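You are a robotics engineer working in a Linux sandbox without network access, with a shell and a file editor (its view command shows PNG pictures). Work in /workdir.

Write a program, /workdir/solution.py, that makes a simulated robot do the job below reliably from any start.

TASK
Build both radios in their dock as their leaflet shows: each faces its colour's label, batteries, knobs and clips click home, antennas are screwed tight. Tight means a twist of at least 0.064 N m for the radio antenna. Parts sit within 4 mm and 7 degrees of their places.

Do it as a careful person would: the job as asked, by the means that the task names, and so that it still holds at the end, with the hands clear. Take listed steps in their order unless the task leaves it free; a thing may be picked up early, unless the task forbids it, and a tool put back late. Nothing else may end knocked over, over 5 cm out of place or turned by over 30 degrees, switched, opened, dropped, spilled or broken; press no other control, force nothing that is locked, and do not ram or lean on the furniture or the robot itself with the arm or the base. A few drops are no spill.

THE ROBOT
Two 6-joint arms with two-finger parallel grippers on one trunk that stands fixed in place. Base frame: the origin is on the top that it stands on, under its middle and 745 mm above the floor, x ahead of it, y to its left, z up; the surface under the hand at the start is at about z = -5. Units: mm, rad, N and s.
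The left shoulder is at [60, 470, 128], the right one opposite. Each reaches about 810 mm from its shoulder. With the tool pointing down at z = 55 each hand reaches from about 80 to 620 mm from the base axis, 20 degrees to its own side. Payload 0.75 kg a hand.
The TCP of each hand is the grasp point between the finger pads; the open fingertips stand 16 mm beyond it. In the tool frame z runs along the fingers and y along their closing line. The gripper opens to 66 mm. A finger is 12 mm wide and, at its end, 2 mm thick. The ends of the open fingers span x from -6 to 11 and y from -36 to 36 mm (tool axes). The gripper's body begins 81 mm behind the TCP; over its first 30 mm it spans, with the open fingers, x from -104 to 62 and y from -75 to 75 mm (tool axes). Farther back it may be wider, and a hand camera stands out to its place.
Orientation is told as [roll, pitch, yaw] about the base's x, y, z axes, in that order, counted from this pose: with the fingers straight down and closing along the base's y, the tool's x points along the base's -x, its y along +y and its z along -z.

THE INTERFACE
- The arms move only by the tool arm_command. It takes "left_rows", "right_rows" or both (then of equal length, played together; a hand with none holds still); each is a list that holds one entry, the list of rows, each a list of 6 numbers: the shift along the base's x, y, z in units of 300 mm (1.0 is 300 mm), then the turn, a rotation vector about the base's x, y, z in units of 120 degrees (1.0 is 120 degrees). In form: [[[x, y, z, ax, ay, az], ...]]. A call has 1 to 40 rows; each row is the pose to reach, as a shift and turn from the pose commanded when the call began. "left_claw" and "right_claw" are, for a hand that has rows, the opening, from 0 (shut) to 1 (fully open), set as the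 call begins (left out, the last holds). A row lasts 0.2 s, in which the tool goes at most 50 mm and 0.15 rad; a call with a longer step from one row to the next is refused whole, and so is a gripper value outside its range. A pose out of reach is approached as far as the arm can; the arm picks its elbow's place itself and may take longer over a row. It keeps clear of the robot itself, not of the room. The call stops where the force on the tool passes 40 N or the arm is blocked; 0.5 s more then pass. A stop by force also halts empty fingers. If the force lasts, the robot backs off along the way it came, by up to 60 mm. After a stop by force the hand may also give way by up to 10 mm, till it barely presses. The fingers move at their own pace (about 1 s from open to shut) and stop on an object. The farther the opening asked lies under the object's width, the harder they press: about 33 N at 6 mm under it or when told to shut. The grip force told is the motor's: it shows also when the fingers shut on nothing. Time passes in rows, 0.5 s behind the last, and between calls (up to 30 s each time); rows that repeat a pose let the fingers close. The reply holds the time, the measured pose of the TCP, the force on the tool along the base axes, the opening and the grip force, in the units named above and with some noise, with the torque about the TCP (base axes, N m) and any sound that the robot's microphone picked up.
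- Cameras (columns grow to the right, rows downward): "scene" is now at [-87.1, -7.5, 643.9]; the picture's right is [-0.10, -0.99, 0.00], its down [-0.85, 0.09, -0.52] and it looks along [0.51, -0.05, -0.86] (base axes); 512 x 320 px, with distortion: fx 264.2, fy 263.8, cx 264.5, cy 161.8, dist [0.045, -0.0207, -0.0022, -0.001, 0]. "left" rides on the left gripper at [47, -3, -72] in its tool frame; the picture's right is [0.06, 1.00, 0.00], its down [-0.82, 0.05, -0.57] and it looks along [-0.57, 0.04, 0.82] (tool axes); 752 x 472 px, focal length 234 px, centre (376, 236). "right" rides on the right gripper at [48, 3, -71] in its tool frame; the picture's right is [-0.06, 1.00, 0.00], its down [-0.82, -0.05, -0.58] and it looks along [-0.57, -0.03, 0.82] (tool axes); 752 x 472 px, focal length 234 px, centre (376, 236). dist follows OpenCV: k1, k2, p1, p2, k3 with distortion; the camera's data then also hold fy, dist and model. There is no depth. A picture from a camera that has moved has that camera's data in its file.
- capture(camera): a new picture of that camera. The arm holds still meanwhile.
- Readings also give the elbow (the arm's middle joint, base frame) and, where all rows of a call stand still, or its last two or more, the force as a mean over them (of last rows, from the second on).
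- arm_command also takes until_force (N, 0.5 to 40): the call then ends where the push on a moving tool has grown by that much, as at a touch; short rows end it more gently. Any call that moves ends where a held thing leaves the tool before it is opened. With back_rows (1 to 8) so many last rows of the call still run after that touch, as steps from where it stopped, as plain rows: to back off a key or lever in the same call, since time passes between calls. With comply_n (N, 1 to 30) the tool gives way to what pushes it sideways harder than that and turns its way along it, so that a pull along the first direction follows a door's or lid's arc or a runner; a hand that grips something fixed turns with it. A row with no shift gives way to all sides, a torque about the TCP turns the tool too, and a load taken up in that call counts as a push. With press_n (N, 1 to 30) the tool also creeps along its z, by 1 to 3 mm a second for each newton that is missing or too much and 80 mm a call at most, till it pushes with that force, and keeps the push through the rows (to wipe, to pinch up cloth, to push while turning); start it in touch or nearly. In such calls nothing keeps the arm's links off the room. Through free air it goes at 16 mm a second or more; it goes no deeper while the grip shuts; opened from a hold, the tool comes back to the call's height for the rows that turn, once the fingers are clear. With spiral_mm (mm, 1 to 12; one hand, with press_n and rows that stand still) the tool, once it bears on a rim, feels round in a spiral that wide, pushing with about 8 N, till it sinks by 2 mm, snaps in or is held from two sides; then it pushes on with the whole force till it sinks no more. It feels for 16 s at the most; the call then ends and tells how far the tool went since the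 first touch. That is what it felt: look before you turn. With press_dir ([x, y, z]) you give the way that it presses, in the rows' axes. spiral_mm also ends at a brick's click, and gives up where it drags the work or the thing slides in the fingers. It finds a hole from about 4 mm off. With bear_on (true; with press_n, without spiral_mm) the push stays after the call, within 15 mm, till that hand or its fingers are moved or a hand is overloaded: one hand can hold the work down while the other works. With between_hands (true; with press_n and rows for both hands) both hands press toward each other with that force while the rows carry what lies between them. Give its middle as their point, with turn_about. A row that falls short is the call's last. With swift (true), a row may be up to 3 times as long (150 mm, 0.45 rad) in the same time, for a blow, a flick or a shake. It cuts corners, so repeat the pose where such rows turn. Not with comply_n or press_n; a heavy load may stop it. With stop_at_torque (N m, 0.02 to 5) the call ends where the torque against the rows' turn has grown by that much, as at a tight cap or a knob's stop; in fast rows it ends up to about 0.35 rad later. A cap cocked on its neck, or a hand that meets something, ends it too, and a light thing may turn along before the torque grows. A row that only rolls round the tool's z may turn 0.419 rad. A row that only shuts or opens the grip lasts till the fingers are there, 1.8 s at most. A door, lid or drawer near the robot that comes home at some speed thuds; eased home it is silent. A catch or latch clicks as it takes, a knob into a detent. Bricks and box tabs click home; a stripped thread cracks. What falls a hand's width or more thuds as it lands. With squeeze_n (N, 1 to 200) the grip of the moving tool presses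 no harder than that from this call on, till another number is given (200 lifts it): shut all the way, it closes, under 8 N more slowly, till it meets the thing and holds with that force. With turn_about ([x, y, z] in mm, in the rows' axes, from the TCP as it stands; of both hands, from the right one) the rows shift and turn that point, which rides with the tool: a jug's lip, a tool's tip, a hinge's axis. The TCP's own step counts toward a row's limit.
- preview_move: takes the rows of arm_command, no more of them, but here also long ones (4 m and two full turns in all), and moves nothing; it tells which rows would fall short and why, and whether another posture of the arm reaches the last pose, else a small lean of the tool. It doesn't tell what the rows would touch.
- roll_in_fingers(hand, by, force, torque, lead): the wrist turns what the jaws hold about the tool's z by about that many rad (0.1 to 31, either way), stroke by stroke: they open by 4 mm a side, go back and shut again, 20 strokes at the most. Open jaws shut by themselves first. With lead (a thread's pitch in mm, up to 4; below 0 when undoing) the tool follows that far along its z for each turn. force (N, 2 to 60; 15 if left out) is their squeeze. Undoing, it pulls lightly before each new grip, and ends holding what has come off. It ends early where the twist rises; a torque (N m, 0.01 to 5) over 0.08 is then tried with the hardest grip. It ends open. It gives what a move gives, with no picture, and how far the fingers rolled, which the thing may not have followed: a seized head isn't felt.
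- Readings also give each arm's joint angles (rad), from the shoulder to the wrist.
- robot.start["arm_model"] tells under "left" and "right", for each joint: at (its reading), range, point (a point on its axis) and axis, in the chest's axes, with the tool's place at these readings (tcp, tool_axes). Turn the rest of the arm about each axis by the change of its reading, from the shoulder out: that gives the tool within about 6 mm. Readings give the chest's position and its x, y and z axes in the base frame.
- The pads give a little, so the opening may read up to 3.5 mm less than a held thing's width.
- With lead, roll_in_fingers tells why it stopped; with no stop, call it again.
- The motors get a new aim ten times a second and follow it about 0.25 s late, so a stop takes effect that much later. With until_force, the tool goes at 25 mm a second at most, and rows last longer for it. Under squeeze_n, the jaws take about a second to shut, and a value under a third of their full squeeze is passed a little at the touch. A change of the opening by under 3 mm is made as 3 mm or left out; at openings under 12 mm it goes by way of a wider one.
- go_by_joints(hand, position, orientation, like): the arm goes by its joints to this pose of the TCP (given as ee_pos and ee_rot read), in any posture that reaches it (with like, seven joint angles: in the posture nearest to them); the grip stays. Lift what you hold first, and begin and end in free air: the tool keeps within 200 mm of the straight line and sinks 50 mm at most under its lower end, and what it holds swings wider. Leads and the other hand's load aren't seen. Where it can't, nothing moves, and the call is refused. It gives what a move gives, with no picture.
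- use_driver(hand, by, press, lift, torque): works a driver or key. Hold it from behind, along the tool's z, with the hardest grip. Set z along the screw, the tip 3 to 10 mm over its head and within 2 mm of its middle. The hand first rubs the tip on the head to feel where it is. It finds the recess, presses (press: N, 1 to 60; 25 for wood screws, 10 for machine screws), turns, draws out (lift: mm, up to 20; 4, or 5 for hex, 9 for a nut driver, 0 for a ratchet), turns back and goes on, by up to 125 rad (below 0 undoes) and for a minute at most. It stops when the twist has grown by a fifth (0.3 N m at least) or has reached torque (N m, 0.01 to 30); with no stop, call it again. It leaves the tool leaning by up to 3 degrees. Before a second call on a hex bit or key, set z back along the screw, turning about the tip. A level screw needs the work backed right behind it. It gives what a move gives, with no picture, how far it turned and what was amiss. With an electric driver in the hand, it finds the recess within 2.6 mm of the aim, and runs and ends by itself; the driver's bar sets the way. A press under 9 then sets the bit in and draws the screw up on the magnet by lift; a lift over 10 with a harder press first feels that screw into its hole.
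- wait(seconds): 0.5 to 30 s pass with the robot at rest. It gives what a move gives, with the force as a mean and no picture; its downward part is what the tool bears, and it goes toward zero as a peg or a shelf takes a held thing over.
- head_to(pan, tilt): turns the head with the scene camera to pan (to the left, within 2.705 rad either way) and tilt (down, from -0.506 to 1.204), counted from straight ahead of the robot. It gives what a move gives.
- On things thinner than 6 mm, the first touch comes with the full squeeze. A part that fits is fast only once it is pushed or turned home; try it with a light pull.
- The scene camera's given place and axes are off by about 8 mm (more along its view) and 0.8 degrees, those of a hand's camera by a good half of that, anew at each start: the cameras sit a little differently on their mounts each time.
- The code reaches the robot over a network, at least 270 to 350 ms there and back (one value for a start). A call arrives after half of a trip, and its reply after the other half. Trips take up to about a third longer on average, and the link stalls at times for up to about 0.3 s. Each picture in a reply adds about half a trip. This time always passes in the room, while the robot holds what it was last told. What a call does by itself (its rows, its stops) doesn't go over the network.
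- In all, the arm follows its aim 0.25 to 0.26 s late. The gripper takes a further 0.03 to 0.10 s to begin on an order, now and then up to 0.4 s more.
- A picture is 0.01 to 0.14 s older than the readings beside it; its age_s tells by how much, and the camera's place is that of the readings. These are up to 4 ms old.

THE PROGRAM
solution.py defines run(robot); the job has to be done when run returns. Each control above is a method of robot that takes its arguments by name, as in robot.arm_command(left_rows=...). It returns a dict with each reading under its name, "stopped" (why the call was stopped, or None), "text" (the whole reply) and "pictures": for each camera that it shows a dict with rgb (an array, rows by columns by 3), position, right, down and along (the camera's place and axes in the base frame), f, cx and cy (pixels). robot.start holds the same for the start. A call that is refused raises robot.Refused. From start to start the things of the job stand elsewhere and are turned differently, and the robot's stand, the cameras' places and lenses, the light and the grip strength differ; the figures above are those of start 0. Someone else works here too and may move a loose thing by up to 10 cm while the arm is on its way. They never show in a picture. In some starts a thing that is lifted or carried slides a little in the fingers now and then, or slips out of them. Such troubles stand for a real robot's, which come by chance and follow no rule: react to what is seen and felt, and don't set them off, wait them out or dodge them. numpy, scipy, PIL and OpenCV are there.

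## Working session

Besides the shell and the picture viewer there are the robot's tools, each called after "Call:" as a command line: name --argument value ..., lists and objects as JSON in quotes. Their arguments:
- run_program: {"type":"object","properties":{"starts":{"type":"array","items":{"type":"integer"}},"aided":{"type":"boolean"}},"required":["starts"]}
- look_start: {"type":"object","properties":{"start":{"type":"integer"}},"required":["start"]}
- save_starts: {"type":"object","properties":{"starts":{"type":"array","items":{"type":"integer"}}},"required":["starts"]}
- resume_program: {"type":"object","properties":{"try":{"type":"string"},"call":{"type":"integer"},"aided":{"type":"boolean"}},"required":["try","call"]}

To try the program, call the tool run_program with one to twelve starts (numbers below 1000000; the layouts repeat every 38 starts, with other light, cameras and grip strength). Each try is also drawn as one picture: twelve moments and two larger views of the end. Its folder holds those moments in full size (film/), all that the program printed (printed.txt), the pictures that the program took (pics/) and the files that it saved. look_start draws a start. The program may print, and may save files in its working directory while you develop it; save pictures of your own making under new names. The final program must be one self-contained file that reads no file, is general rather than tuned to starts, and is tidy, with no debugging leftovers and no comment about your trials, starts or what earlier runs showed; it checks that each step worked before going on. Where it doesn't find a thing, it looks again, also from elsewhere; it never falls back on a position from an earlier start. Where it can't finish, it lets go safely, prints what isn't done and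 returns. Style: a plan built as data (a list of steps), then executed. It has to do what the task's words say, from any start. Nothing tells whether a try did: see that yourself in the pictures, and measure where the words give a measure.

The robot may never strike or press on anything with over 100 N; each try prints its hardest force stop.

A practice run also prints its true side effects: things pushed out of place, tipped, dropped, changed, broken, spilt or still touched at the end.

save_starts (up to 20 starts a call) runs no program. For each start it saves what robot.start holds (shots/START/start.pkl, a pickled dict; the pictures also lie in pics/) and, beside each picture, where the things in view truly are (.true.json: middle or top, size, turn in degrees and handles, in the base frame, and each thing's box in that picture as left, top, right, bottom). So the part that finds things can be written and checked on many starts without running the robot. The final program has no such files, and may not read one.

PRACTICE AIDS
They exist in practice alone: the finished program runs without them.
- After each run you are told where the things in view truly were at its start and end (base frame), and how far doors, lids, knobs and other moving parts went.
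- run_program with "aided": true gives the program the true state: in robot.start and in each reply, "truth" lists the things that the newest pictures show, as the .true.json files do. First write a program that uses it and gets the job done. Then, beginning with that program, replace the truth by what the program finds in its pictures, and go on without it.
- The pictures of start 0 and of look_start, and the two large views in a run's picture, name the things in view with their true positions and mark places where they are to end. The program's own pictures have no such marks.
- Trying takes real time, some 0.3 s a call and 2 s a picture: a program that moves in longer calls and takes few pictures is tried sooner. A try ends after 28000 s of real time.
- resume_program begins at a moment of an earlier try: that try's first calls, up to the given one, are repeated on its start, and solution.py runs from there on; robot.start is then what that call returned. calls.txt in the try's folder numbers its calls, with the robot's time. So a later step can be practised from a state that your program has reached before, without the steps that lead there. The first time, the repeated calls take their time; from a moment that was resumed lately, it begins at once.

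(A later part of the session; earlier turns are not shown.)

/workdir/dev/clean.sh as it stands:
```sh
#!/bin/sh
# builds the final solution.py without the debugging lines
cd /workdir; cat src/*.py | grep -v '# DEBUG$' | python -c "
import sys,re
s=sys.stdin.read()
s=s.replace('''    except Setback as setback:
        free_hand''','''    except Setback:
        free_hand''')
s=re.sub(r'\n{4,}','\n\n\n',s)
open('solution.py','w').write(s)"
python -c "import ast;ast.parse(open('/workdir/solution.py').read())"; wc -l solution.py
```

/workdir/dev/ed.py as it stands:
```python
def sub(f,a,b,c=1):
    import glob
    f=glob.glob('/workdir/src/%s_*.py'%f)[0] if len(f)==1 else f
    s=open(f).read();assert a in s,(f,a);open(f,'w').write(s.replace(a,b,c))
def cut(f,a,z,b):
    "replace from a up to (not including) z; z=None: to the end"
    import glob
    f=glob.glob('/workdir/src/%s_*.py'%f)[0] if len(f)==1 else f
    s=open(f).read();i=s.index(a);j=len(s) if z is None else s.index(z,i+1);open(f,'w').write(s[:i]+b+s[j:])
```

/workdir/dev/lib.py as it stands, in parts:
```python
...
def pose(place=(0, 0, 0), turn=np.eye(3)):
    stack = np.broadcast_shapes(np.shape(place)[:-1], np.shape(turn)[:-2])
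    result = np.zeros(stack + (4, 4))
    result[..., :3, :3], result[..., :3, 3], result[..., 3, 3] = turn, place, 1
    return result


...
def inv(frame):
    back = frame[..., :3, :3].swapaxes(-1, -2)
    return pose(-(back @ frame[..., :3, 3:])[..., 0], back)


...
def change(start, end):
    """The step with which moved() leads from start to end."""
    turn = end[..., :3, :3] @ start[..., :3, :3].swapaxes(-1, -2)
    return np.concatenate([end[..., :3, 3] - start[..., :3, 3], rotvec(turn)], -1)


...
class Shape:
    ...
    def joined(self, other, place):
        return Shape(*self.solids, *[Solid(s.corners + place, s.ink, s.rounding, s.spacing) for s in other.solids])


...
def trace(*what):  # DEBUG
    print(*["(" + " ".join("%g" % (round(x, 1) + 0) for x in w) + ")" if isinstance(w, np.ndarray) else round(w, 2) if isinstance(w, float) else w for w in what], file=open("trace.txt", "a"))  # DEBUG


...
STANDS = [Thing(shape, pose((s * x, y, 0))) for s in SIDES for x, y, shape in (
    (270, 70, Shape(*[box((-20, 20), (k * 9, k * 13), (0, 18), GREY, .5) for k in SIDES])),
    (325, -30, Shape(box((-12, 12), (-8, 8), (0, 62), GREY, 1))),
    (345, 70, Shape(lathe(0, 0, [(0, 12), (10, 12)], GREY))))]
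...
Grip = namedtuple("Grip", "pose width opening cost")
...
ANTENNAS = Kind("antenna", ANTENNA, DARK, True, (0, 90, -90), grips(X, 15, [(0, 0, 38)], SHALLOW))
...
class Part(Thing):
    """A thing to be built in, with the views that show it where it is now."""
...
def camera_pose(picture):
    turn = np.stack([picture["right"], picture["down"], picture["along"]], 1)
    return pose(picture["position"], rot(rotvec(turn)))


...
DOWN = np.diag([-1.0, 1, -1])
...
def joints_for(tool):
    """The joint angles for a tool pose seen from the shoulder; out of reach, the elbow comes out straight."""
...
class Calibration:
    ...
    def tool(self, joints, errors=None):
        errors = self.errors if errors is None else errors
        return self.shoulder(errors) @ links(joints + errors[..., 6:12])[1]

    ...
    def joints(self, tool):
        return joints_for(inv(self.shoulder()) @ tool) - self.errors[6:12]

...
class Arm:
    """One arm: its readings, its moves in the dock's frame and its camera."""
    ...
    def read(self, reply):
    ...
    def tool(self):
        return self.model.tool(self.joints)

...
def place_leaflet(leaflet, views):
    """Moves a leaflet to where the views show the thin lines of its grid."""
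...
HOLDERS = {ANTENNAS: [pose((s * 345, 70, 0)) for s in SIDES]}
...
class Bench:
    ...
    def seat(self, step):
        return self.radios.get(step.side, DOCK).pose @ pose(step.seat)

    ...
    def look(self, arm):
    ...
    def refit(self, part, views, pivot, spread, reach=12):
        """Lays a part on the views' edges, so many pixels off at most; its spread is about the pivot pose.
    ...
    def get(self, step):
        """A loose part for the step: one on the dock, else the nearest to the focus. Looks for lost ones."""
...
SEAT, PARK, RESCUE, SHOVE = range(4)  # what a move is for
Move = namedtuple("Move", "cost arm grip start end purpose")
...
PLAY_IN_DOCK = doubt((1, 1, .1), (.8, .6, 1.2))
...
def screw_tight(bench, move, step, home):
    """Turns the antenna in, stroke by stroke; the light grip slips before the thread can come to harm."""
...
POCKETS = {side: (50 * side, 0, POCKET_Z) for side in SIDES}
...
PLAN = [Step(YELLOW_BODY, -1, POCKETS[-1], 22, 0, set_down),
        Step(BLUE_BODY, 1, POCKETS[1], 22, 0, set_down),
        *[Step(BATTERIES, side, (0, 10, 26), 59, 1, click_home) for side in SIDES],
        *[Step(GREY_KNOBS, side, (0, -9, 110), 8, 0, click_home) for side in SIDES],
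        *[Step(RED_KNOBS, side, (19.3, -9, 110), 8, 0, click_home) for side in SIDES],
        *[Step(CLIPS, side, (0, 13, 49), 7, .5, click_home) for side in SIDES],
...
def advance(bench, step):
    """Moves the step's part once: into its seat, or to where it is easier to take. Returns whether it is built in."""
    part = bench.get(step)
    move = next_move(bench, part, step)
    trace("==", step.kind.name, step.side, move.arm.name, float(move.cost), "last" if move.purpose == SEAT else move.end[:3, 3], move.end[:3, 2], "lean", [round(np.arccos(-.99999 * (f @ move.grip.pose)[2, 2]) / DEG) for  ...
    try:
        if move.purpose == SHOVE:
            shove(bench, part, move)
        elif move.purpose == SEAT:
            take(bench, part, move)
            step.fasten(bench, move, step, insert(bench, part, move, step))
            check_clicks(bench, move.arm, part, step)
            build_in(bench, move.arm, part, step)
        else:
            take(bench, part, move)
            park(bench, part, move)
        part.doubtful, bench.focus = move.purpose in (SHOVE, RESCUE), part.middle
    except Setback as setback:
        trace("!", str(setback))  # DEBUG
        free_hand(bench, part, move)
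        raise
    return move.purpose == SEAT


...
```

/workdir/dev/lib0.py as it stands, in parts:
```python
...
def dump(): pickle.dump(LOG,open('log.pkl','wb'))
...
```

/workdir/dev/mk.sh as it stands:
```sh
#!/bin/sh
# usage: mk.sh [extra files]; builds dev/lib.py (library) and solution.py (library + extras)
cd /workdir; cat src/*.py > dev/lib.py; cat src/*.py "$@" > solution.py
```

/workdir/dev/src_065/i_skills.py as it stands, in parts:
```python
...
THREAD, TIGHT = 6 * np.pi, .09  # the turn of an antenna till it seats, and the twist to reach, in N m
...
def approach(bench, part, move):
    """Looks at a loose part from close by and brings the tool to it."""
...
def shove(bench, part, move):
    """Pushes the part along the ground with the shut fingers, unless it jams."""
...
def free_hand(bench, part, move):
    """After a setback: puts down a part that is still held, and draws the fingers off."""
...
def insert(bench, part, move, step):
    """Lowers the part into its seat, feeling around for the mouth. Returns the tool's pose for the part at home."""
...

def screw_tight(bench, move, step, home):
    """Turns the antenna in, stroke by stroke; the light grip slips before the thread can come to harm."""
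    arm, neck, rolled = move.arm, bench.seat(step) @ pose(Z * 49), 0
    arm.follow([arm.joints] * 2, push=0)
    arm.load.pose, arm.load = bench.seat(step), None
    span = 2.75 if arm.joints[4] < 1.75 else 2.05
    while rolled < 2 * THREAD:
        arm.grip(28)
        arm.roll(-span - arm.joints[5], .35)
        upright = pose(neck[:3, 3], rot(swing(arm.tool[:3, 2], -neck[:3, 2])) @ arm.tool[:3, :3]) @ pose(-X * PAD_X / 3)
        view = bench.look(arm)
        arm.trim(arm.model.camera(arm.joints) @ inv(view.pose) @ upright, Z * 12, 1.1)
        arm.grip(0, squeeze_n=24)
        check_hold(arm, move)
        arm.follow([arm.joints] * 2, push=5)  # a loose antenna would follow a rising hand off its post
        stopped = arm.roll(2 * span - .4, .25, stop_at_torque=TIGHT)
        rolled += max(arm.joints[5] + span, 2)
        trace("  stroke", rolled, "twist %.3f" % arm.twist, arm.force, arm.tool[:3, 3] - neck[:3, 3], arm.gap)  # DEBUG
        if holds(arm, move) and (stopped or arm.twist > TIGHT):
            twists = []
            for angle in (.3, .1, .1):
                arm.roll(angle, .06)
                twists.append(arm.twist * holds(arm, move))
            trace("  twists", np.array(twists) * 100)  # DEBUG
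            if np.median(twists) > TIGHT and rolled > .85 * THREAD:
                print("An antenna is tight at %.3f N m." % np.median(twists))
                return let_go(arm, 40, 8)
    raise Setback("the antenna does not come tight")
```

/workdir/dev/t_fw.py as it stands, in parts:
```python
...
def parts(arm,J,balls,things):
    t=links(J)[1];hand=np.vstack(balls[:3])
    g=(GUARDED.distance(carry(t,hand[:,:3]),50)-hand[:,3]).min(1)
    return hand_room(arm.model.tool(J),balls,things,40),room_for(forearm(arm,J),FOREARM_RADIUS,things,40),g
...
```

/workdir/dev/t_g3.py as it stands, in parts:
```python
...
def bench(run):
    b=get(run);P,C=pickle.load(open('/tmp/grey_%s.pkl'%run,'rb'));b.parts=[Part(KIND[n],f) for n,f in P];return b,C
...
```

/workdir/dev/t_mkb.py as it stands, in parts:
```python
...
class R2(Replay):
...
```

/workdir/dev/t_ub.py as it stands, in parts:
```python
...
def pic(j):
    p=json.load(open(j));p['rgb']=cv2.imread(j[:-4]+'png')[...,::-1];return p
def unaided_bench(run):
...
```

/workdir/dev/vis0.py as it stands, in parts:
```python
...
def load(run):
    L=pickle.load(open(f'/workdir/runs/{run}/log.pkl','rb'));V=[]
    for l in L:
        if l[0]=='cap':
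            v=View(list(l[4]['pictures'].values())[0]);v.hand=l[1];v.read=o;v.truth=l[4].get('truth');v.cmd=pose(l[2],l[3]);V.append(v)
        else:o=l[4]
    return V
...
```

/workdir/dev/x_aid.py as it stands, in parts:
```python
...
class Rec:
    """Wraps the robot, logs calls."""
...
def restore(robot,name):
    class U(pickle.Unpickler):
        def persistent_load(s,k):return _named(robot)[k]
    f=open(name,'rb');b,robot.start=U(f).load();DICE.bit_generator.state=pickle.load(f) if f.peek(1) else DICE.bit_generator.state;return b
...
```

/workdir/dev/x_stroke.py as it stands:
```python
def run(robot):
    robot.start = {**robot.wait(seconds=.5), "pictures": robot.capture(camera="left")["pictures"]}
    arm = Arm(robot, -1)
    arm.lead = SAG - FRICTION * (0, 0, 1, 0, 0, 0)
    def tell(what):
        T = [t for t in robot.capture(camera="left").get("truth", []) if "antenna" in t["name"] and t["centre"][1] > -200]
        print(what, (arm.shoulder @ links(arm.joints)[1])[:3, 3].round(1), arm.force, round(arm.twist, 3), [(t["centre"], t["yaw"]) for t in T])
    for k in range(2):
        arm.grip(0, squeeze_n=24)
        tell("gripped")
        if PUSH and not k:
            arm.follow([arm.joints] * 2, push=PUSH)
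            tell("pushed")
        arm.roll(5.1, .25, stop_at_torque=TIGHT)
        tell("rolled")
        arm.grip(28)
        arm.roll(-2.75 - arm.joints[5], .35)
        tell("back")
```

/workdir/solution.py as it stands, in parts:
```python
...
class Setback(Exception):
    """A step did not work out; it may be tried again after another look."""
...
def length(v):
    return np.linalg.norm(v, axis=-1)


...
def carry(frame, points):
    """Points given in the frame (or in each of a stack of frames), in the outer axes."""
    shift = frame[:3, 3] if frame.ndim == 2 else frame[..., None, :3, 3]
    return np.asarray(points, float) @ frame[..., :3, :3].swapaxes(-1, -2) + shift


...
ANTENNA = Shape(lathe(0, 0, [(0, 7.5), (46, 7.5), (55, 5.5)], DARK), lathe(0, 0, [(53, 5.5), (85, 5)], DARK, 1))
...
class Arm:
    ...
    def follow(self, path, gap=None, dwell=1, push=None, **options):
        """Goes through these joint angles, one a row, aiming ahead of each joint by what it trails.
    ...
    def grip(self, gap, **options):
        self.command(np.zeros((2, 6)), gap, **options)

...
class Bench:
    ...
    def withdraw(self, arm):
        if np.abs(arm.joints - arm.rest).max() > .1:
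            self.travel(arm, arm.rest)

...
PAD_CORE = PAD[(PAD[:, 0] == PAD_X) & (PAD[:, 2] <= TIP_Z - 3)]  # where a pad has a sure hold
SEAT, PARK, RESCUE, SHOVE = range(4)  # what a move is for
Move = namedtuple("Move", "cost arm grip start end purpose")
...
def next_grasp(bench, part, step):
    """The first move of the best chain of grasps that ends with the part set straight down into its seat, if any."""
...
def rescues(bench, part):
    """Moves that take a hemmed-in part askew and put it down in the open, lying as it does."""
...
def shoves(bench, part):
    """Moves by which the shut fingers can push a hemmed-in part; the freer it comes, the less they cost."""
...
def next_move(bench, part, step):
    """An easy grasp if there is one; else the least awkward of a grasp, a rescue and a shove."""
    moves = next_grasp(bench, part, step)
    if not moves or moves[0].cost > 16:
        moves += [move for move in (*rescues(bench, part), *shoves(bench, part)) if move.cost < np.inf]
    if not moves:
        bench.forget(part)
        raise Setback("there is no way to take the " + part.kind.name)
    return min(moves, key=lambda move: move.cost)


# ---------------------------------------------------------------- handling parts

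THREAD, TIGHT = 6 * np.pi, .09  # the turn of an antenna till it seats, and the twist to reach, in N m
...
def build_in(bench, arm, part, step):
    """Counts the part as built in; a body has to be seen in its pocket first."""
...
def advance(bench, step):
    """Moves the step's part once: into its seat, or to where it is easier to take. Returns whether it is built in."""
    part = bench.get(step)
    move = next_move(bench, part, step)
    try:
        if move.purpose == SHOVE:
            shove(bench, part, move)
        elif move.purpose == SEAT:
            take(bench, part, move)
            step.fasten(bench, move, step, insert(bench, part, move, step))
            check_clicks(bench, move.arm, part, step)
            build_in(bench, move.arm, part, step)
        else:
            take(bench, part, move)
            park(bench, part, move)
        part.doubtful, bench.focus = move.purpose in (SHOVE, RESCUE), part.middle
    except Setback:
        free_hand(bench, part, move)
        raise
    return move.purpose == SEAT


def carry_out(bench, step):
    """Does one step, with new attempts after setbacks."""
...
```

```bash
cd /workdir; cat dev/x_stroke.py; cd dev; cat > t_68.py <<'EOF'
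from t_ub import *
b=unaided_bench('066_start8764');a=b.arms[0];r=b.robot=R2(pickle.load(open('/workdir/shots/8764/start.pkl','rb')))
for x in b.arms:x.robot=r
for st in PLAN[:10]:
    if st.side in b.radios:q=b.radios[st.side];q.shape=q.shape.joined(st.kind.shape,st.seat)
    else:q=Part(st.kind,pose(st.seat));b.parts.append(q);b.radios[st.side]=q
    b.needed.remove(st.kind)
b.parts+=[Part(ANTENNAS,h) for h in HOLDERS[ANTENNAS]]
for l in b.leaflets:place_leaflet(l,[b.overview]+b.views)
for n,g in ((851,27),(861,14),(867,14),(874,28)):
    r.next={'pictures':{'left':pic(f'/workdir/runs/066_start8764/pics/{n}_left.json')}}
    a.joints=joints_for(inv(a.shoulder)@camera_pose(r.next['pictures']['left'])@inv(a.mount));a.gap=g;v=b.look(a)
    if n in(861,867):q=b.radios[-1];print(b.refit(q,[v],q.pose,PLAY_IN_DOCK),change(pose(POCKETS[-1]),q.pose)*[1,1,1,57,57,57])
np.set_printoptions(precision=3);print(a.model.joints(b.seat(PLAN[10])@pose(Z*49,DOWN)),a.model.errors[6:12])
b.views=[];r.next=None
d={k:v for k,v in lib.__dict__.items() if isinstance(v,(Shape,Thing,Kind))};d.update({'STAND%d'%i:t for i,t in enumerate(STANDS)});d['robot']=r;ids={id(v):k for k,v in d.items()}
class P(pickle.Pickler):
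    def persistent_id(s,o):return ids.get(id(o))
with open('/workdir/dev/b8764.pkl','wb') as f:P(f).dump((b,r.start))
EOF
python t_68.py; cd ..; cat > dev/x_ant.py <<'EOF'
def run(robot):
    robot=Rec(robot);now=robot.start;b=restore(robot,'/workdir/dev/b8764.pkl')
    for a in b.arms:a.read(now)
    a=b.arms[0];step=PLAN[10];p=a.load=b.parts[2];a.grasp=inv(b.seat(step))@a.tool
    old=Arm.command
    def command(s,rows,gap=None,**o):
        try:return old(s,rows,gap,**o)
        finally:trace('    cmd',len(rows),'tool',s.tool[:3,3],'q',s.joints*100,'F',s.force,s.gap)
    Arm.command=command
    m=Move(0,a,Grip(a.grasp,15,27,0),p.pose,b.seat(step),SEAT)
    try:screw_tight(b,m,step,a.tool)
    except Setback as e:print(e)
EOF
sh dev/mk.sh dev/x_aid.py dev/x_ant.py
```

```text
def run(robot):
    robot.start = {**robot.wait(seconds=.5), "pictures": robot.capture(camera="left")["pictures"]}
    arm = Arm(robot, -1)
    arm.lead = SAG - FRICTION * (0, 0, 1, 0, 0, 0)
    def tell(what):
        T = [t for t in robot.capture(camera="left").get("truth", []) if "antenna" in t["name"] and t["centre"][1] > -200]
        print(what, (arm.shoulder @ links(arm.joints)[1])[:3, 3].round(1), arm.force, round(arm.twist, 3), [(t["centre"], t["yaw"]) for t in T])
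    for k in range(2):
        arm.grip(0, squeeze_n=24)
        tell("gripped")
        if PUSH and not k:
            arm.follow([arm.joints] * 2, push=PUSH)
            tell("pushed")
        arm.roll(5.1, .25, stop_at_torque=TIGHT)
        tell("rolled")
        arm.grip(28)
        arm.roll(-2.75 - arm.joints[5], .35)
        tell("back")
0.7687168499792099 [ 0.49 -0.3  -0.    0.57  0.67  0.05]
0.7542194643097477 [ 0.15 -0.39 -0.    0.57  0.86  0.31]
[-1.098  0.741  0.597  0.023  1.799  0.54 ] [ 0.     0.002 -0.002 -0.014  0.016 -0.004]
```

Call:
resume_program --try "066_start8764" --call 808 --aided true

```text
start 8764: the program ran to its end; ended at 2287 s after 45 calls; force stops 0; side effects: none; picture: runs/068_start8764/film.png
truly, at the start (base frame, mm): yellow radio body middle [340.0, 130.0, 59.0], turned -82.0 degrees; blue radio body middle [338.0, -280.0, 59.0], turned 73.0 degrees; battery pack middle [213.0, 23.0, 8.0], turned -38.0 degrees; grey channel knob middle [443.0, -57.0, 7.0], turned -9.0 degrees; red volume knob middle [427.0, 298.0, 9.0], turned 51.0 degrees; belt clip middle [279.0, 196.0, 4.0], turned -179.0 degrees; radio antenna middle [408.0, 268.0, 43.0], turned -94.0 degrees; battery pack middle [427.0, -296.0, 8.0], turned 63.0 degrees; grey channel knob middle [178.0, -362.0, -3.0], turned -180.0 degrees; red volume knob middle [267.0, -443.0, 9.0], turned 51.0 degrees; belt clip middle [202.0, -177.0, -2.0], turned -114.0 degrees; radio antenna middle [366.0, -420.0, 43.0], turned -94.0 degrees; twin radio dock middle [317.0, -72.0, 21.0], turned -94.0 degrees; white parts board middle [327.0, -72.0, 26.0], turned -94.0 degrees; sauce pump leaflet middle [644.0, 134.0, 123.0], turned -94.0 degrees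; radio leaflet middle [601.0, -324.0, 123.0], turned -94.0 degrees
truly, at the end (base frame, mm): yellow radio body middle [320.0, -22.0, 79.0], turned -96.0 degrees; blue radio body middle [313.0, -123.0, 79.0], turned -94.0 degrees; battery pack middle [330.0, -23.0, 85.0], turned -96.0 degrees; grey channel knob middle [311.0, -22.0, 142.0], turned -105.0 degrees; red volume knob middle [309.0, -40.0, 139.0], turned -157.0 degrees; belt clip middle [333.0, -23.0, 104.0], turned -96.0 degrees; radio antenna middle [313.0, -2.0, 173.0], turned 144.0 degrees; battery pack middle [323.0, -124.0, 85.0], turned -94.0 degrees; grey channel knob middle [304.0, -123.0, 142.0], turned -170.0 degrees; red volume knob middle [302.0, -142.0, 139.0], turned 77.0 degrees; belt clip middle [326.0, -124.0, 104.0], turned -94.0 degrees; radio antenna middle [366.0, -421.0, 43.0], turned -94.0 degrees; twin radio dock middle [317.0, -72.0, 21.0], turned -94.0 degrees; white parts board middle [327.0, -73.0, 26.0], turned -94.0 degrees; sauce pump leaflet middle [644.0, 134.0, 123.0], turned -94.0 degrees; radio leaflet middle [601.0, -324.0, 123.0], turned -94.0 degrees
An antenna is tight at 0.204 N m.
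```

```bash
cd /workdir; cp dev/final_065.py.txt solution.py; cut -c1-260 runs/068_start8764/trace.txt
```

```text
    cmd 3 tool (-70.1 -12 179.1) q (-110.5 68.5 69.9 4.9 173.2 -285.6) F (4.1 -5.2 12.8) 13.7
    cmd 2 tool (-70.8 -12.5 179.1) q (-110.5 68.6 69.8 4.8 173.8 -285.8) F (-3.9 6.4 -3.2) 27.7
    cmd 3 tool (-69.4 -12 176.9) q (-110.7 69 69.8 5 173.1 -276.3) F (1 -1.5 2.8) 27.7
    cmd 3 tool (-65.9 -12.8 173.2) q (-110 73.5 62.7 2 177.9 -275.1) F (-4.7 10.7 -3.7) 27.7
    cmd 2 tool (-67.4 -11.2 178.1) q (-109.9 73.8 60.5 2.8 179.6 -274.9) F (-2.4 6.2 -4) 27.7
    cmd 2 tool (-67.8 -11.2 180) q (-110 73.7 60.1 3.2 180.1 -274.8) F (-4.3 9.9 0.3) 13.4
    cmd 3 tool (-67.9 -11 179.9) q (-109.9 73.5 60.5 2.9 179.8 -274.8) F (2.1 -3.3 8.9) 13.7
    cmd 23 tool (-67.6 -11 178.7) q (-109.9 73.4 61.1 2.8 179.2 235) F (-3.9 7.9 1.5) 13.7
  stroke 5.1 twist 0.034 (-3.9 7.9 1.5) (-0.9 0.1 -0.4) 13.7
    cmd 2 tool (-67.8 -11.4 179) q (-109.9 73.3 61.1 2.7 179.4 235) F (1.4 -2 1) 27.7
    cmd 17 tool (-67.5 -12.1 169.3) q (-109.9 74.4 62.4 2.4 178.8 -274.2) F (2.4 -7.5 3.8) 27.7
    cmd 2 tool (-66.5 -10.5 178.2) q (-109.9 74.7 58.9 3 180.3 -274.5) F (-1 3.2 -2.6) 27.7
    cmd 2 tool (-68.2 -10.7 178.3) q (-109.9 74.3 59.5 3.2 180.6 -274.9) F (0.2 0.6 -0.7) 27.7
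    cmd 2 tool (-68 -10.7 179.9) q (-110 74.5 58.6 3.4 181.2 -274.9) F (-4.2 7.3 -0.7) 13.7
    cmd 3 tool (-68.1 -10.9 179.7) q (-109.9 74.1 59.5 3.1 180.6 -274.9) F (4.7 -10 10.3) 13.7
    cmd 23 tool (-68.8 -10.2 179) q (-109.8 75.4 57.3 3.3 182.5 234.5) F (2.7 -4.6 5.2) 13.7
  stroke 10.19 twist 0.008 (2.7 -4.6 5.2) (-2.1 0.9 -0.2) 13.7
    cmd 2 tool (-69.3 -10 178.8) q (-109.8 75.4 57.4 3.6 182.5 234.6) F (3.8 -6.7 2.9) 27.7
    cmd 17 tool (-67.9 -10.5 166.2) q (-109.6 78.7 55.7 2.4 183.9 -273.8) F (7.4 -14.6 3.1) 27.7
    cmd 3 tool (-68.1 -11.4 191) q (-109.5 71.6 60.2 1.9 179.6 -274.7) F (4.3 -8.5 0.9) 27.7
    cmd 2 tool (-67.6 -11 176.6) q (-109.5 71.7 64.9 2 176.2 -274.8) F (6.4 -11.5 2.7) 27.7
    cmd 2 tool (-67.7 -11.1 183.7) q (-109.5 71.8 62.4 1.8 178 -274.7) F (-2.3 3 -2.4) 27.7
    cmd 2 tool (-67.4 -10.8 178.6) q (-109.5 71.7 64.3 1.8 176.5 -274.7) F (6.6 -11.9 3.4) 27.7
trim 4 (-0.3 -0.4 0.6) (-0.1 0.7 -0.5)
    cmd 2 tool (-67.9 -11.1 182.2) q (-109.5 71.5 63.3 1.8 177.4 -275.3) F (3.6 -8.8 1.4) 13.7
    cmd 3 tool (-68 -11.1 182.1) q (-109.4 71.1 64.2 1.7 176.7 -275) F (1.1 -3 4.8) 13.7
    cmd 23 tool (-68.6 -8.6 181.4) q (-109.3 72.5 61.9 2.7 178.2 234.6) F (5.8 -11 9.8) 13.7
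  stroke 15.29 twist 0.007 (5.8 -11 9.8) (-1.9 2.5 2.2) 13.7
    cmd 2 tool (-69.6 -9 181.9) q (-109.3 72.5 61.6 2.6 178.9 234.6) F (-4.5 8.4 -4.7) 27.7
    cmd 17 tool (-67.6 -10.4 168.6) q (-109.1 76.1 59.5 1 180.7 -274) F (6.2 -11.3 3.1) 27.7
    cmd 3 tool (-68.9 -9.4 189.5) q (-109.3 71.5 60.9 2.4 178.8 -274.1) F (4.9 -8.6 1.1) 27.7
    cmd 2 tool (-67.7 -10.2 183.2) q (-109.4 71.3 63.4 2 176.9 -274.4) F (4.6 -8.3 2.3) 27.7
    cmd 2 tool (-67.8 -10.8 181.3) q (-109.4 71.5 63.6 1.7 177 -274.7) F (5.7 -9.4 3.7) 27.7
    cmd 2 tool (-68.1 -12.1 177.4) q (-109.4 71.1 65.7 1.2 176 -274.6) F (5.9 -9.8 3.7) 27.7
    cmd 2 tool (-68 -12.3 177.4) q (-109.4 71.1 65.7 1.2 176 -274.6) F (-0.5 1.7 -2.7) 27.7
    cmd 2 tool (-68.1 -12 177.4) q (-109.4 71.2 65.6 1.2 176 -274.6) F (0.5 -0.4 -2.3) 27.7
trim 5 (0.4 0.8 1.8) (0.3 0.7 -0.2)
    cmd 2 tool (-67.3 -11.4 179.8) q (-109.4 71.2 64.8 1.4 176.1 -274.8) F (-1.6 4.4 -0.2) 13.7
    cmd 3 tool (-67.7 -11.4 179.7) q (-109.3 70.4 66.3 1.3 175 -274.7) F (-0.5 1.3 2.5) 13.7
  [39 arm_command] stopped in row 17 (left hand): the torque grew by the amount asked; the commanded pose is now the measured one
    cmd 23 tool (-69.6 -9.4 179.3) q (-109.2 74.8 58.3 2.4 181.7 97.9) F (-4.6 9.1 -0.6) 13.7
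  stroke 19.02 twist -0.154 (-4.6 9.1 -0.6) (-2.9 1.7 0.2) 13.7
    cmd 8 tool (-70.3 -7.9 179) q (-108.7 74.7 58.6 1.9 181.5 124.5) F (5.4 -10.1 8.7) 13.7
    cmd 4 tool (-70.5 -7.4 179.1) q (-108.6 75.1 57.8 1.7 182 134) F (3 -6 4.7) 13.7
    cmd 4 tool (-71 -6.6 179.1) q (-108.4 75.3 57.5 1.5 182.3 144.4) F (-4.2 8.9 0.1) 13.4
  twists (13.8 20.9 20.4)
    cmd 3 tool (-71.1 -6.7 179) q (-108.3 73.3 61.3 1.5 179.4 145.1) F (5.8 -9.2 11) 13.4
    cmd 2 tool (-71.6 -7 179.4) q (-108.3 73.5 60.6 1.5 180.2 145.6) F (-4.5 8.5 -4.3) 40.5
    cmd 7 tool (-71.4 -8.5 229.1) q (-108.4 53.9 79.6 1.2 160.6 146.7) F (4 -7.8 1.4) 40.5
```

```bash
cd /workdir; cat > /tmp/e.py <<'EOF'
import sys;sys.path.insert(0,'/workdir/dev')
from ed import *
cut('i','def screw_tight(','        upright = pose(','''def turn_in(bench, move, step):
    """Turns the antenna in, stroke by stroke; the light grip slips before the thread can come to harm."""
    arm, neck, rolled = move.arm, bench.seat(step) @ pose(Z * 49), 0
    span = 2.75 if arm.model.joints(neck @ pose(turn=DOWN))[4] < 1.75 else 2.05
    while rolled < 2 * THREAD:
        arm.grip(28)
        arm.follow([arm.joints] * 2, push=0)  # a hand that still bore down would sink onto the knobs
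        arm.roll(-span - arm.joints[5], .35)
        if length((arm.tool - neck)[:2, 3]) > 14:
            raise Setback("the fingers have strayed from the antenna")
''')
sub('i','''    raise Setback("the antenna does not come tight")
''','''    raise Setback("the antenna does not come tight")


def screw_tight(bench, move, step, home):
    arm = move.arm
    arm.follow([arm.joints] * 2, push=0)
    arm.load.pose, arm.load.views, arm.load = bench.seat(step), [], None
    turn_in(bench, move, step)
''')
sub('h','SEAT, PARK, RESCUE, SHOVE = range(4)','SEAT, PARK, RESCUE, SHOVE, SCREW = range(5)')
sub('h','''    """An easy grasp if there is one; else the least awkward of a grasp, a rescue and a shove."""
    moves = next_grasp(bench, part, step)
    if not moves or moves[0].cost > 16:
        moves += [move for move in (*rescues(bench, part), *shoves(bench, part)) if move.cost < np.inf]
''','''    """An easy grasp if there is one; else the least awkward of a grasp, a rescue and a shove.

    An antenna that stands on its post is only screwed on: it may hold by its thread and would lift the radio.
    """
    if part.kind is ANTENNAS and length(part.middle - carry(bench.seat(step), ANTENNA.middle)) < 15:
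        part.pose = bench.seat(step)
        moves = [move._replace(purpose=SCREW) for move in next_grasp(bench, part, step) if move.purpose == SEAT]
    else:
        moves = next_grasp(bench, part, step)
        if not moves or moves[0].cost > 16:
            moves += [move for move in (*rescues(bench, part), *shoves(bench, part)) if move.cost < np.inf]
''')
sub('j','''            build_in(bench, move.arm, part, step)
        else:''','''            build_in(bench, move.arm, part, step)
        elif move.purpose == SCREW:
            approach(bench, part, move)
            turn_in(bench, move, step)
            build_in(bench, move.arm, part, step)
        else:''')
sub('j','    return move.purpose == SEAT','    return move.purpose in (SEAT, SCREW)')
sub('j','"SKEW", "SHOVE"]','"SKEW", "SHOVE", "SCREW"]')
EOF
python /tmp/e.py; cat > dev/x_ant.py <<'EOF'
def run(robot):
    global check_hold
    robot=Rec(robot);now=robot.start;b=restore(robot,'/workdir/dev/b8764.pkl')
    for a in b.arms:a.read(now)
    a=b.arms[0];step=PLAN[10];p=a.load=b.parts[2];a.grasp=inv(b.seat(step))@a.tool
    old=Arm.roll;n=[0]
    def roll(s,angle,pace,**o):
        r=old(s,angle,pace,**o);trace('    roll',float(angle),'tool',s.tool[:3,3],'q',s.joints*100,'F',s.force,s.gap);n[0]+=1
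        if n[0]==3:raise Setback('test')
        return r
    Arm.roll=roll
    m=Move(0,a,Grip(a.grasp,15,27,0),p.pose,b.seat(step),SEAT)
    try:screw_tight(b,m,step,a.tool)
    except Setback as e:print(e);free_hand(b,p,m)
    carry_out(b,step);carry_out(b,PLAN[11])
    for a in b.arms:b.withdraw(a)
EOF
sh dev/mk.sh dev/x_aid.py dev/x_ant.py; python -c "import ast;ast.parse(open('solution.py').read())"; sed -n '/^def turn_in/,$p' src/i_skills.py
```

```text
def turn_in(bench, move, step):
    """Turns the antenna in, stroke by stroke; the light grip slips before the thread can come to harm."""
    arm, neck, rolled = move.arm, bench.seat(step) @ pose(Z * 49), 0
    span = 2.75 if arm.model.joints(neck @ pose(turn=DOWN))[4] < 1.75 else 2.05
    while rolled < 2 * THREAD:
        arm.grip(28)
        arm.follow([arm.joints] * 2, push=0)  # a hand that still bore down would sink onto the knobs
        arm.roll(-span - arm.joints[5], .35)
        if length((arm.tool - neck)[:2, 3]) > 14:
            raise Setback("the fingers have strayed from the antenna")
        upright = pose(neck[:3, 3], rot(swing(arm.tool[:3, 2], -neck[:3, 2])) @ arm.tool[:3, :3]) @ pose(-X * PAD_X / 3)
        view = bench.look(arm)
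        arm.trim(arm.model.camera(arm.joints) @ inv(view.pose) @ upright, Z * 12, 1.1)
        arm.grip(0, squeeze_n=24)
        check_hold(arm, move)
        arm.follow([arm.joints] * 2, push=5)  # a loose antenna would follow a rising hand off its post
        stopped = arm.roll(2 * span - .4, .25, stop_at_torque=TIGHT)
        rolled += max(arm.joints[5] + span, 2)
        trace("  stroke", rolled, "twist %.3f" % arm.twist, arm.force, arm.tool[:3, 3] - neck[:3, 3], arm.gap)  # DEBUG
        if holds(arm, move) and (stopped or arm.twist > TIGHT):
            twists = []
            for angle in (.3, .1, .1):
                arm.roll(angle, .06)
                twists.append(arm.twist * holds(arm, move))
            trace("  twists", np.array(twists) * 100)  # DEBUG
            if np.median(twists) > TIGHT and rolled > .85 * THREAD:
                print("An antenna is tight at %.3f N m." % np.median(twists))
                return let_go(arm, 40, 8)
    raise Setback("the antenna does not come tight")


def screw_tight(bench, move, step, home):
    arm = move.arm
    arm.follow([arm.joints] * 2, push=0)
    arm.load.pose, arm.load.views, arm.load = bench.seat(step), [], None
    turn_in(bench, move, step)
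```

Call:
resume_program --try "066_start8764" --call 808 --aided true

```text
start 8764: the program ran to its end; ended at 2455 s after 130 calls; force stops 0; side effects: none; picture: runs/069_start8764/film.png
truly, at the start (base frame, mm): yellow radio body middle [340.0, 130.0, 59.0], turned -82.0 degrees; blue radio body middle [338.0, -280.0, 59.0], turned 73.0 degrees; battery pack middle [213.0, 23.0, 8.0], turned -38.0 degrees; grey channel knob middle [443.0, -57.0, 7.0], turned -9.0 degrees; red volume knob middle [427.0, 298.0, 9.0], turned 51.0 degrees; belt clip middle [279.0, 196.0, 4.0], turned -179.0 degrees; radio antenna middle [408.0, 268.0, 43.0], turned -94.0 degrees; battery pack middle [427.0, -296.0, 8.0], turned 63.0 degrees; grey channel knob middle [178.0, -362.0, -3.0], turned -180.0 degrees; red volume knob middle [267.0, -443.0, 9.0], turned 51.0 degrees; belt clip middle [202.0, -177.0, -2.0], turned -114.0 degrees; radio antenna middle [366.0, -420.0, 43.0], turned -94.0 degrees; twin radio dock middle [317.0, -72.0, 21.0], turned -94.0 degrees; white parts board middle [327.0, -72.0, 26.0], turned -94.0 degrees; sauce pump leaflet middle [644.0, 134.0, 123.0], turned -94.0 degrees; radio leaflet middle [601.0, -324.0, 123.0], turned -94.0 degrees
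truly, at the end (base frame, mm): yellow radio body middle [320.0, -22.0, 79.0], turned -96.0 degrees; blue radio body middle [313.0, -122.0, 79.0], turned -95.0 degrees; battery pack middle [330.0, -23.0, 85.0], turned -96.0 degrees; grey channel knob middle [311.0, -22.0, 142.0], turned -105.0 degrees; red volume knob middle [309.0, -41.0, 139.0], turned -157.0 degrees; belt clip middle [333.0, -24.0, 104.0], turned -96.0 degrees; radio antenna middle [313.0, -3.0, 173.0], turned 144.0 degrees; battery pack middle [324.0, -123.0, 85.0], turned -96.0 degrees; grey channel knob middle [304.0, -122.0, 142.0], turned -172.0 degrees; red volume knob middle [303.0, -141.0, 139.0], turned 75.0 degrees; belt clip middle [326.0, -123.0, 104.0], turned -96.0 degrees; radio antenna middle [306.0, -102.0, 173.0], turned -34.0 degrees; radio leaflet middle [601.0, -324.0, 123.0], turned -94.0 degrees
test
An antenna is tight at 0.151 N m.
An antenna is tight at 0.184 N m.
```

```bash
cd /workdir; cut -c1-220 $(ls -d runs/*8764 | tail -1)/trace.txt
```

```text
    roll 0.81 tool (-69 -11.5 175.1) q (-110.5 69 70.3 4.8 172.5 -206.4) F (-0.9 3.8 -0.4) 27.7
    roll 3.7 tool (-66.8 -11 176.8) q (-110.2 72.5 63.5 3.4 177.1 165.2) F (-3.2 5.8 6.3) 13.7
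  stroke 3.7 twist 0.030 (-3.2 5.8 6.3) (-0.1 0.1 -2.4) 13.7
    roll -3.7 tool (-66.5 -8.5 169.7) q (-109.6 73.7 63.7 2.8 176.4 -204.3) F (4.9 -6.9 2.1) 27.5
== antenna -1 right 2.75 (-67.4 -10.6 130.2) (0 0 1) lean [1, 1] (15, 27, 0.0) SCREW
  #20 antenna 0.96 true (-67.2 -10 132) err (-1.2 -0.6 -1.8) tilt 0/0
  confirm 0.78 51.94 
    roll -0.27 tool (-68.5 -12.6 180.4) q (108.6 66.5 72 -1.6 174.5 -274.8) F (-0.3 -0.3 -0.4) 27.1
trim 5 (-0.5 1 3.3) (0.7 1.1 -0.3)
    roll 5.1 tool (-66.1 -10.6 176.2) q (107.3 68.2 70.5 0.5 176.7 232.9) F (6.7 11.9 7.5) 13.9
  stroke 5.08 twist 0.050 (6.7 11.9 7.5) (0.6 0.5 -2.9) 13.9
    roll -5.08 tool (-67.1 -10.5 173.6) q (108.1 70.2 67.7 -1.5 178.7 -273.5) F (4.1 6.2 0) 27.7
    roll 5.1 tool (-66.3 -11.7 178.9) q (107.9 64.4 76.3 -0.6 171.5 235.2) F (5.3 9.5 7.8) 13.7
  stroke 10.18 twist 0.039 (5.3 9.5 7.8) (0.4 -0.6 -0.2) 13.7
    roll -5.1 tool (-66.8 -11.2 175.1) q (108.5 67.2 72.6 -2.4 174.6 -273.9) F (6.7 13.1 3.2) 27.5
    roll 5.1 tool (-66.2 -12.6 179.2) q (108 68 69.7 -0.5 177.5 233.9) F (7.5 12 6.6) 13.9
  stroke 15.27 twist 0.060 (7.5 12 6.6) (0.5 -1.5 0.1) 13.9
    roll -5.1 tool (-65.3 -12.7 178.7) q (108.7 69.9 66.5 -2.6 180.7 -273.9) F (6.4 14.2 4.2) 27.9
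  [61 arm_command] stopped in row 3 (right hand): the torque grew by the amount asked; the commanded pose is now the measured one
    roll 5.1 tool (-65.6 -14.2 178.2) q (108.8 63.4 78.4 -2.1 170.4 -259.2) F (-6.2 -10.2 -1.3) 13.7
  stroke 17.27 twist -0.156 (-6.2 -10.2 -1.3) (1.1 -3.1 -1) 13.7
    roll 0.3 tool (-66.3 -13.7 178.4) q (108.8 63.2 78.6 -2.1 169.8 -233.9) F (2.4 5 2.1) 13.7
    roll 0.1 tool (-65.9 -13.9 178.8) q (108.8 63.4 78.1 -2.2 170.4 -223.8) F (-0.5 -1.2 -0.4) 13.7
    roll 0.1 tool (-67.4 -14.5 178.5) q (109.2 63.8 77.5 -2.7 170.4 -211.8) F (3.6 8.4 5.5) 13.7
  twists (17.3 15.1 9.8)
  #68 yellow body 0.71 true (-49.8 0.2 19.5) err (-0.3 -0.4 0.5) tilt 0/0
== antenna 1 right 1.1 last (0 0 1) lean [0, 0] (15, 27, 0.0) 
  #70 antenna 0.86 true (345.6 70.1 0) err (-0.9 -0.4 0) tilt 0/0
  confirm 0.92 41.87 
  gripped 13.7 (0.2 0 -0.7 0 0 0)
  #77 antenna 0.86 moved (0.1 0 0 1 1.1 0) true (31 -7.6 164) err (-1.3 -1.2 -2.1) tilt 2/1
  #77 blue body 0.66 true (51.1 -0.3 19.5) err (-0.8 0 0.5) tilt 0/1
trim 4 (-0.1 -0.2 2.1) (0.1 -0.5 -0.2)
  post at (-5.5 0.7 5.8)
  #86 antenna 0.87 moved (0.1 0 -1.5 -1.3 -1.4 0) true (32.2 -10.6 145) err (-0.3 -0.9 0.1) tilt 2/2
  #86 blue body 0.65 true (50.8 0 19.5) err (-0.8 0 0.5) tilt 0/1
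  entered (-0.5 0.2 -6.5) (3.9 6.7 5.3)
  lowered (-0.5 0.2 2.4 0.4 0.6 0) (1.3 3.5 8.6) 5.03
    roll -0.44 tool (32.4 -15 176.6) q (99.8 25 140.7 -2.4 144.4 -275.3) F (3 3.8 0.3) 27.7
    roll 5.1 tool (34.1 -12.6 179.7) q (98.8 25.5 139 -1.8 146.5 233.6) F (3.5 4.3 1.6) 13.7
  stroke 5.09 twist 0.021 (3.5 4.3 1.6) (1.8 -0.9 0.7) 13.7
    roll -5.09 tool (33.2 -11.8 185.8) q (99.2 25.4 137 -2.8 148.1 -273.9) F (0 1.8 0.6) 27.5
    roll 5.1 tool (34.7 -12.3 177.8) q (99.2 25.2 140 -2.9 145.6 234.9) F (3.4 2.4 3.6) 13.7
  stroke 10.19 twist 0.033 (3.4 2.4 3.6) (2.4 -0.6 -1.2) 13.7
    roll -5.1 tool (33 -13 178.8) q (99.6 25.3 139.6 -3 145.4 -273.8) F (3.2 4.5 1.8) 27.5
    roll 5.1 tool (34.8 -13.2 178) q (99.4 25.4 139.6 -2.8 146.3 235.2) F (-0.7 -2.4 0.2) 13.7
  stroke 15.29 twist 0.037 (-0.7 -2.4 0.2) (2.5 -1.5 -1) 13.7
    roll -5.1 tool (32.9 -13.8 181) q (99.7 25.4 138.6 -3 146.7 -274) F (0.1 0.7 0.8) 27.5
  [122 arm_command] stopped in row 17 (right hand): the torque grew by the amount asked; the commanded pose is now the measured one
    roll 5.1 tool (32 -13.1 178.7) q (100.1 24.8 140.3 -3.9 144.1 100.3) F (-0.8 -0.6 0.3) 13.9
  stroke 19.04 twist -0.140 (-0.8 -0.6 0.3) (-0.3 -1.4 -0.3) 13.9
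    roll 0.3 tool (32.8 -11.4 179.1) q (100 24.7 140.3 -4.5 144 126.5) F (2.1 0.2 1.8) 13.7
    roll 0.1 tool (33 -11.4 179.1) q (100 24.8 140.1 -4.5 144.4 136.6) F (0.9 0.7 2.1) 13.7
    roll 0.1 tool (33 -11.8 179.2) q (100.1 24.7 140.3 -4.6 144.2 146.3) F (1 -1.3 3) 13.7
  twists (18.4 17 21.3)
  #129 blue body 0.77 true (50.4 -0.7 19.5) err (-0.2 0.6 0.5) tilt 0/0
```

```bash
cd /workdir; sh dev/clean.sh; awk 'length>120' solution.py; python dev/un.py; grep -c "DEBUG\|trace(\|debug_\|open(" solution.py; cp solution.py dev/final_070.py.txt; rm -rf dev/src_070; cp -r src dev/src_070
```

```text
2172 solution.py
unused {'_'}
undefined set()
set_down {'bench'}
screw_tight {'home'}
0
```

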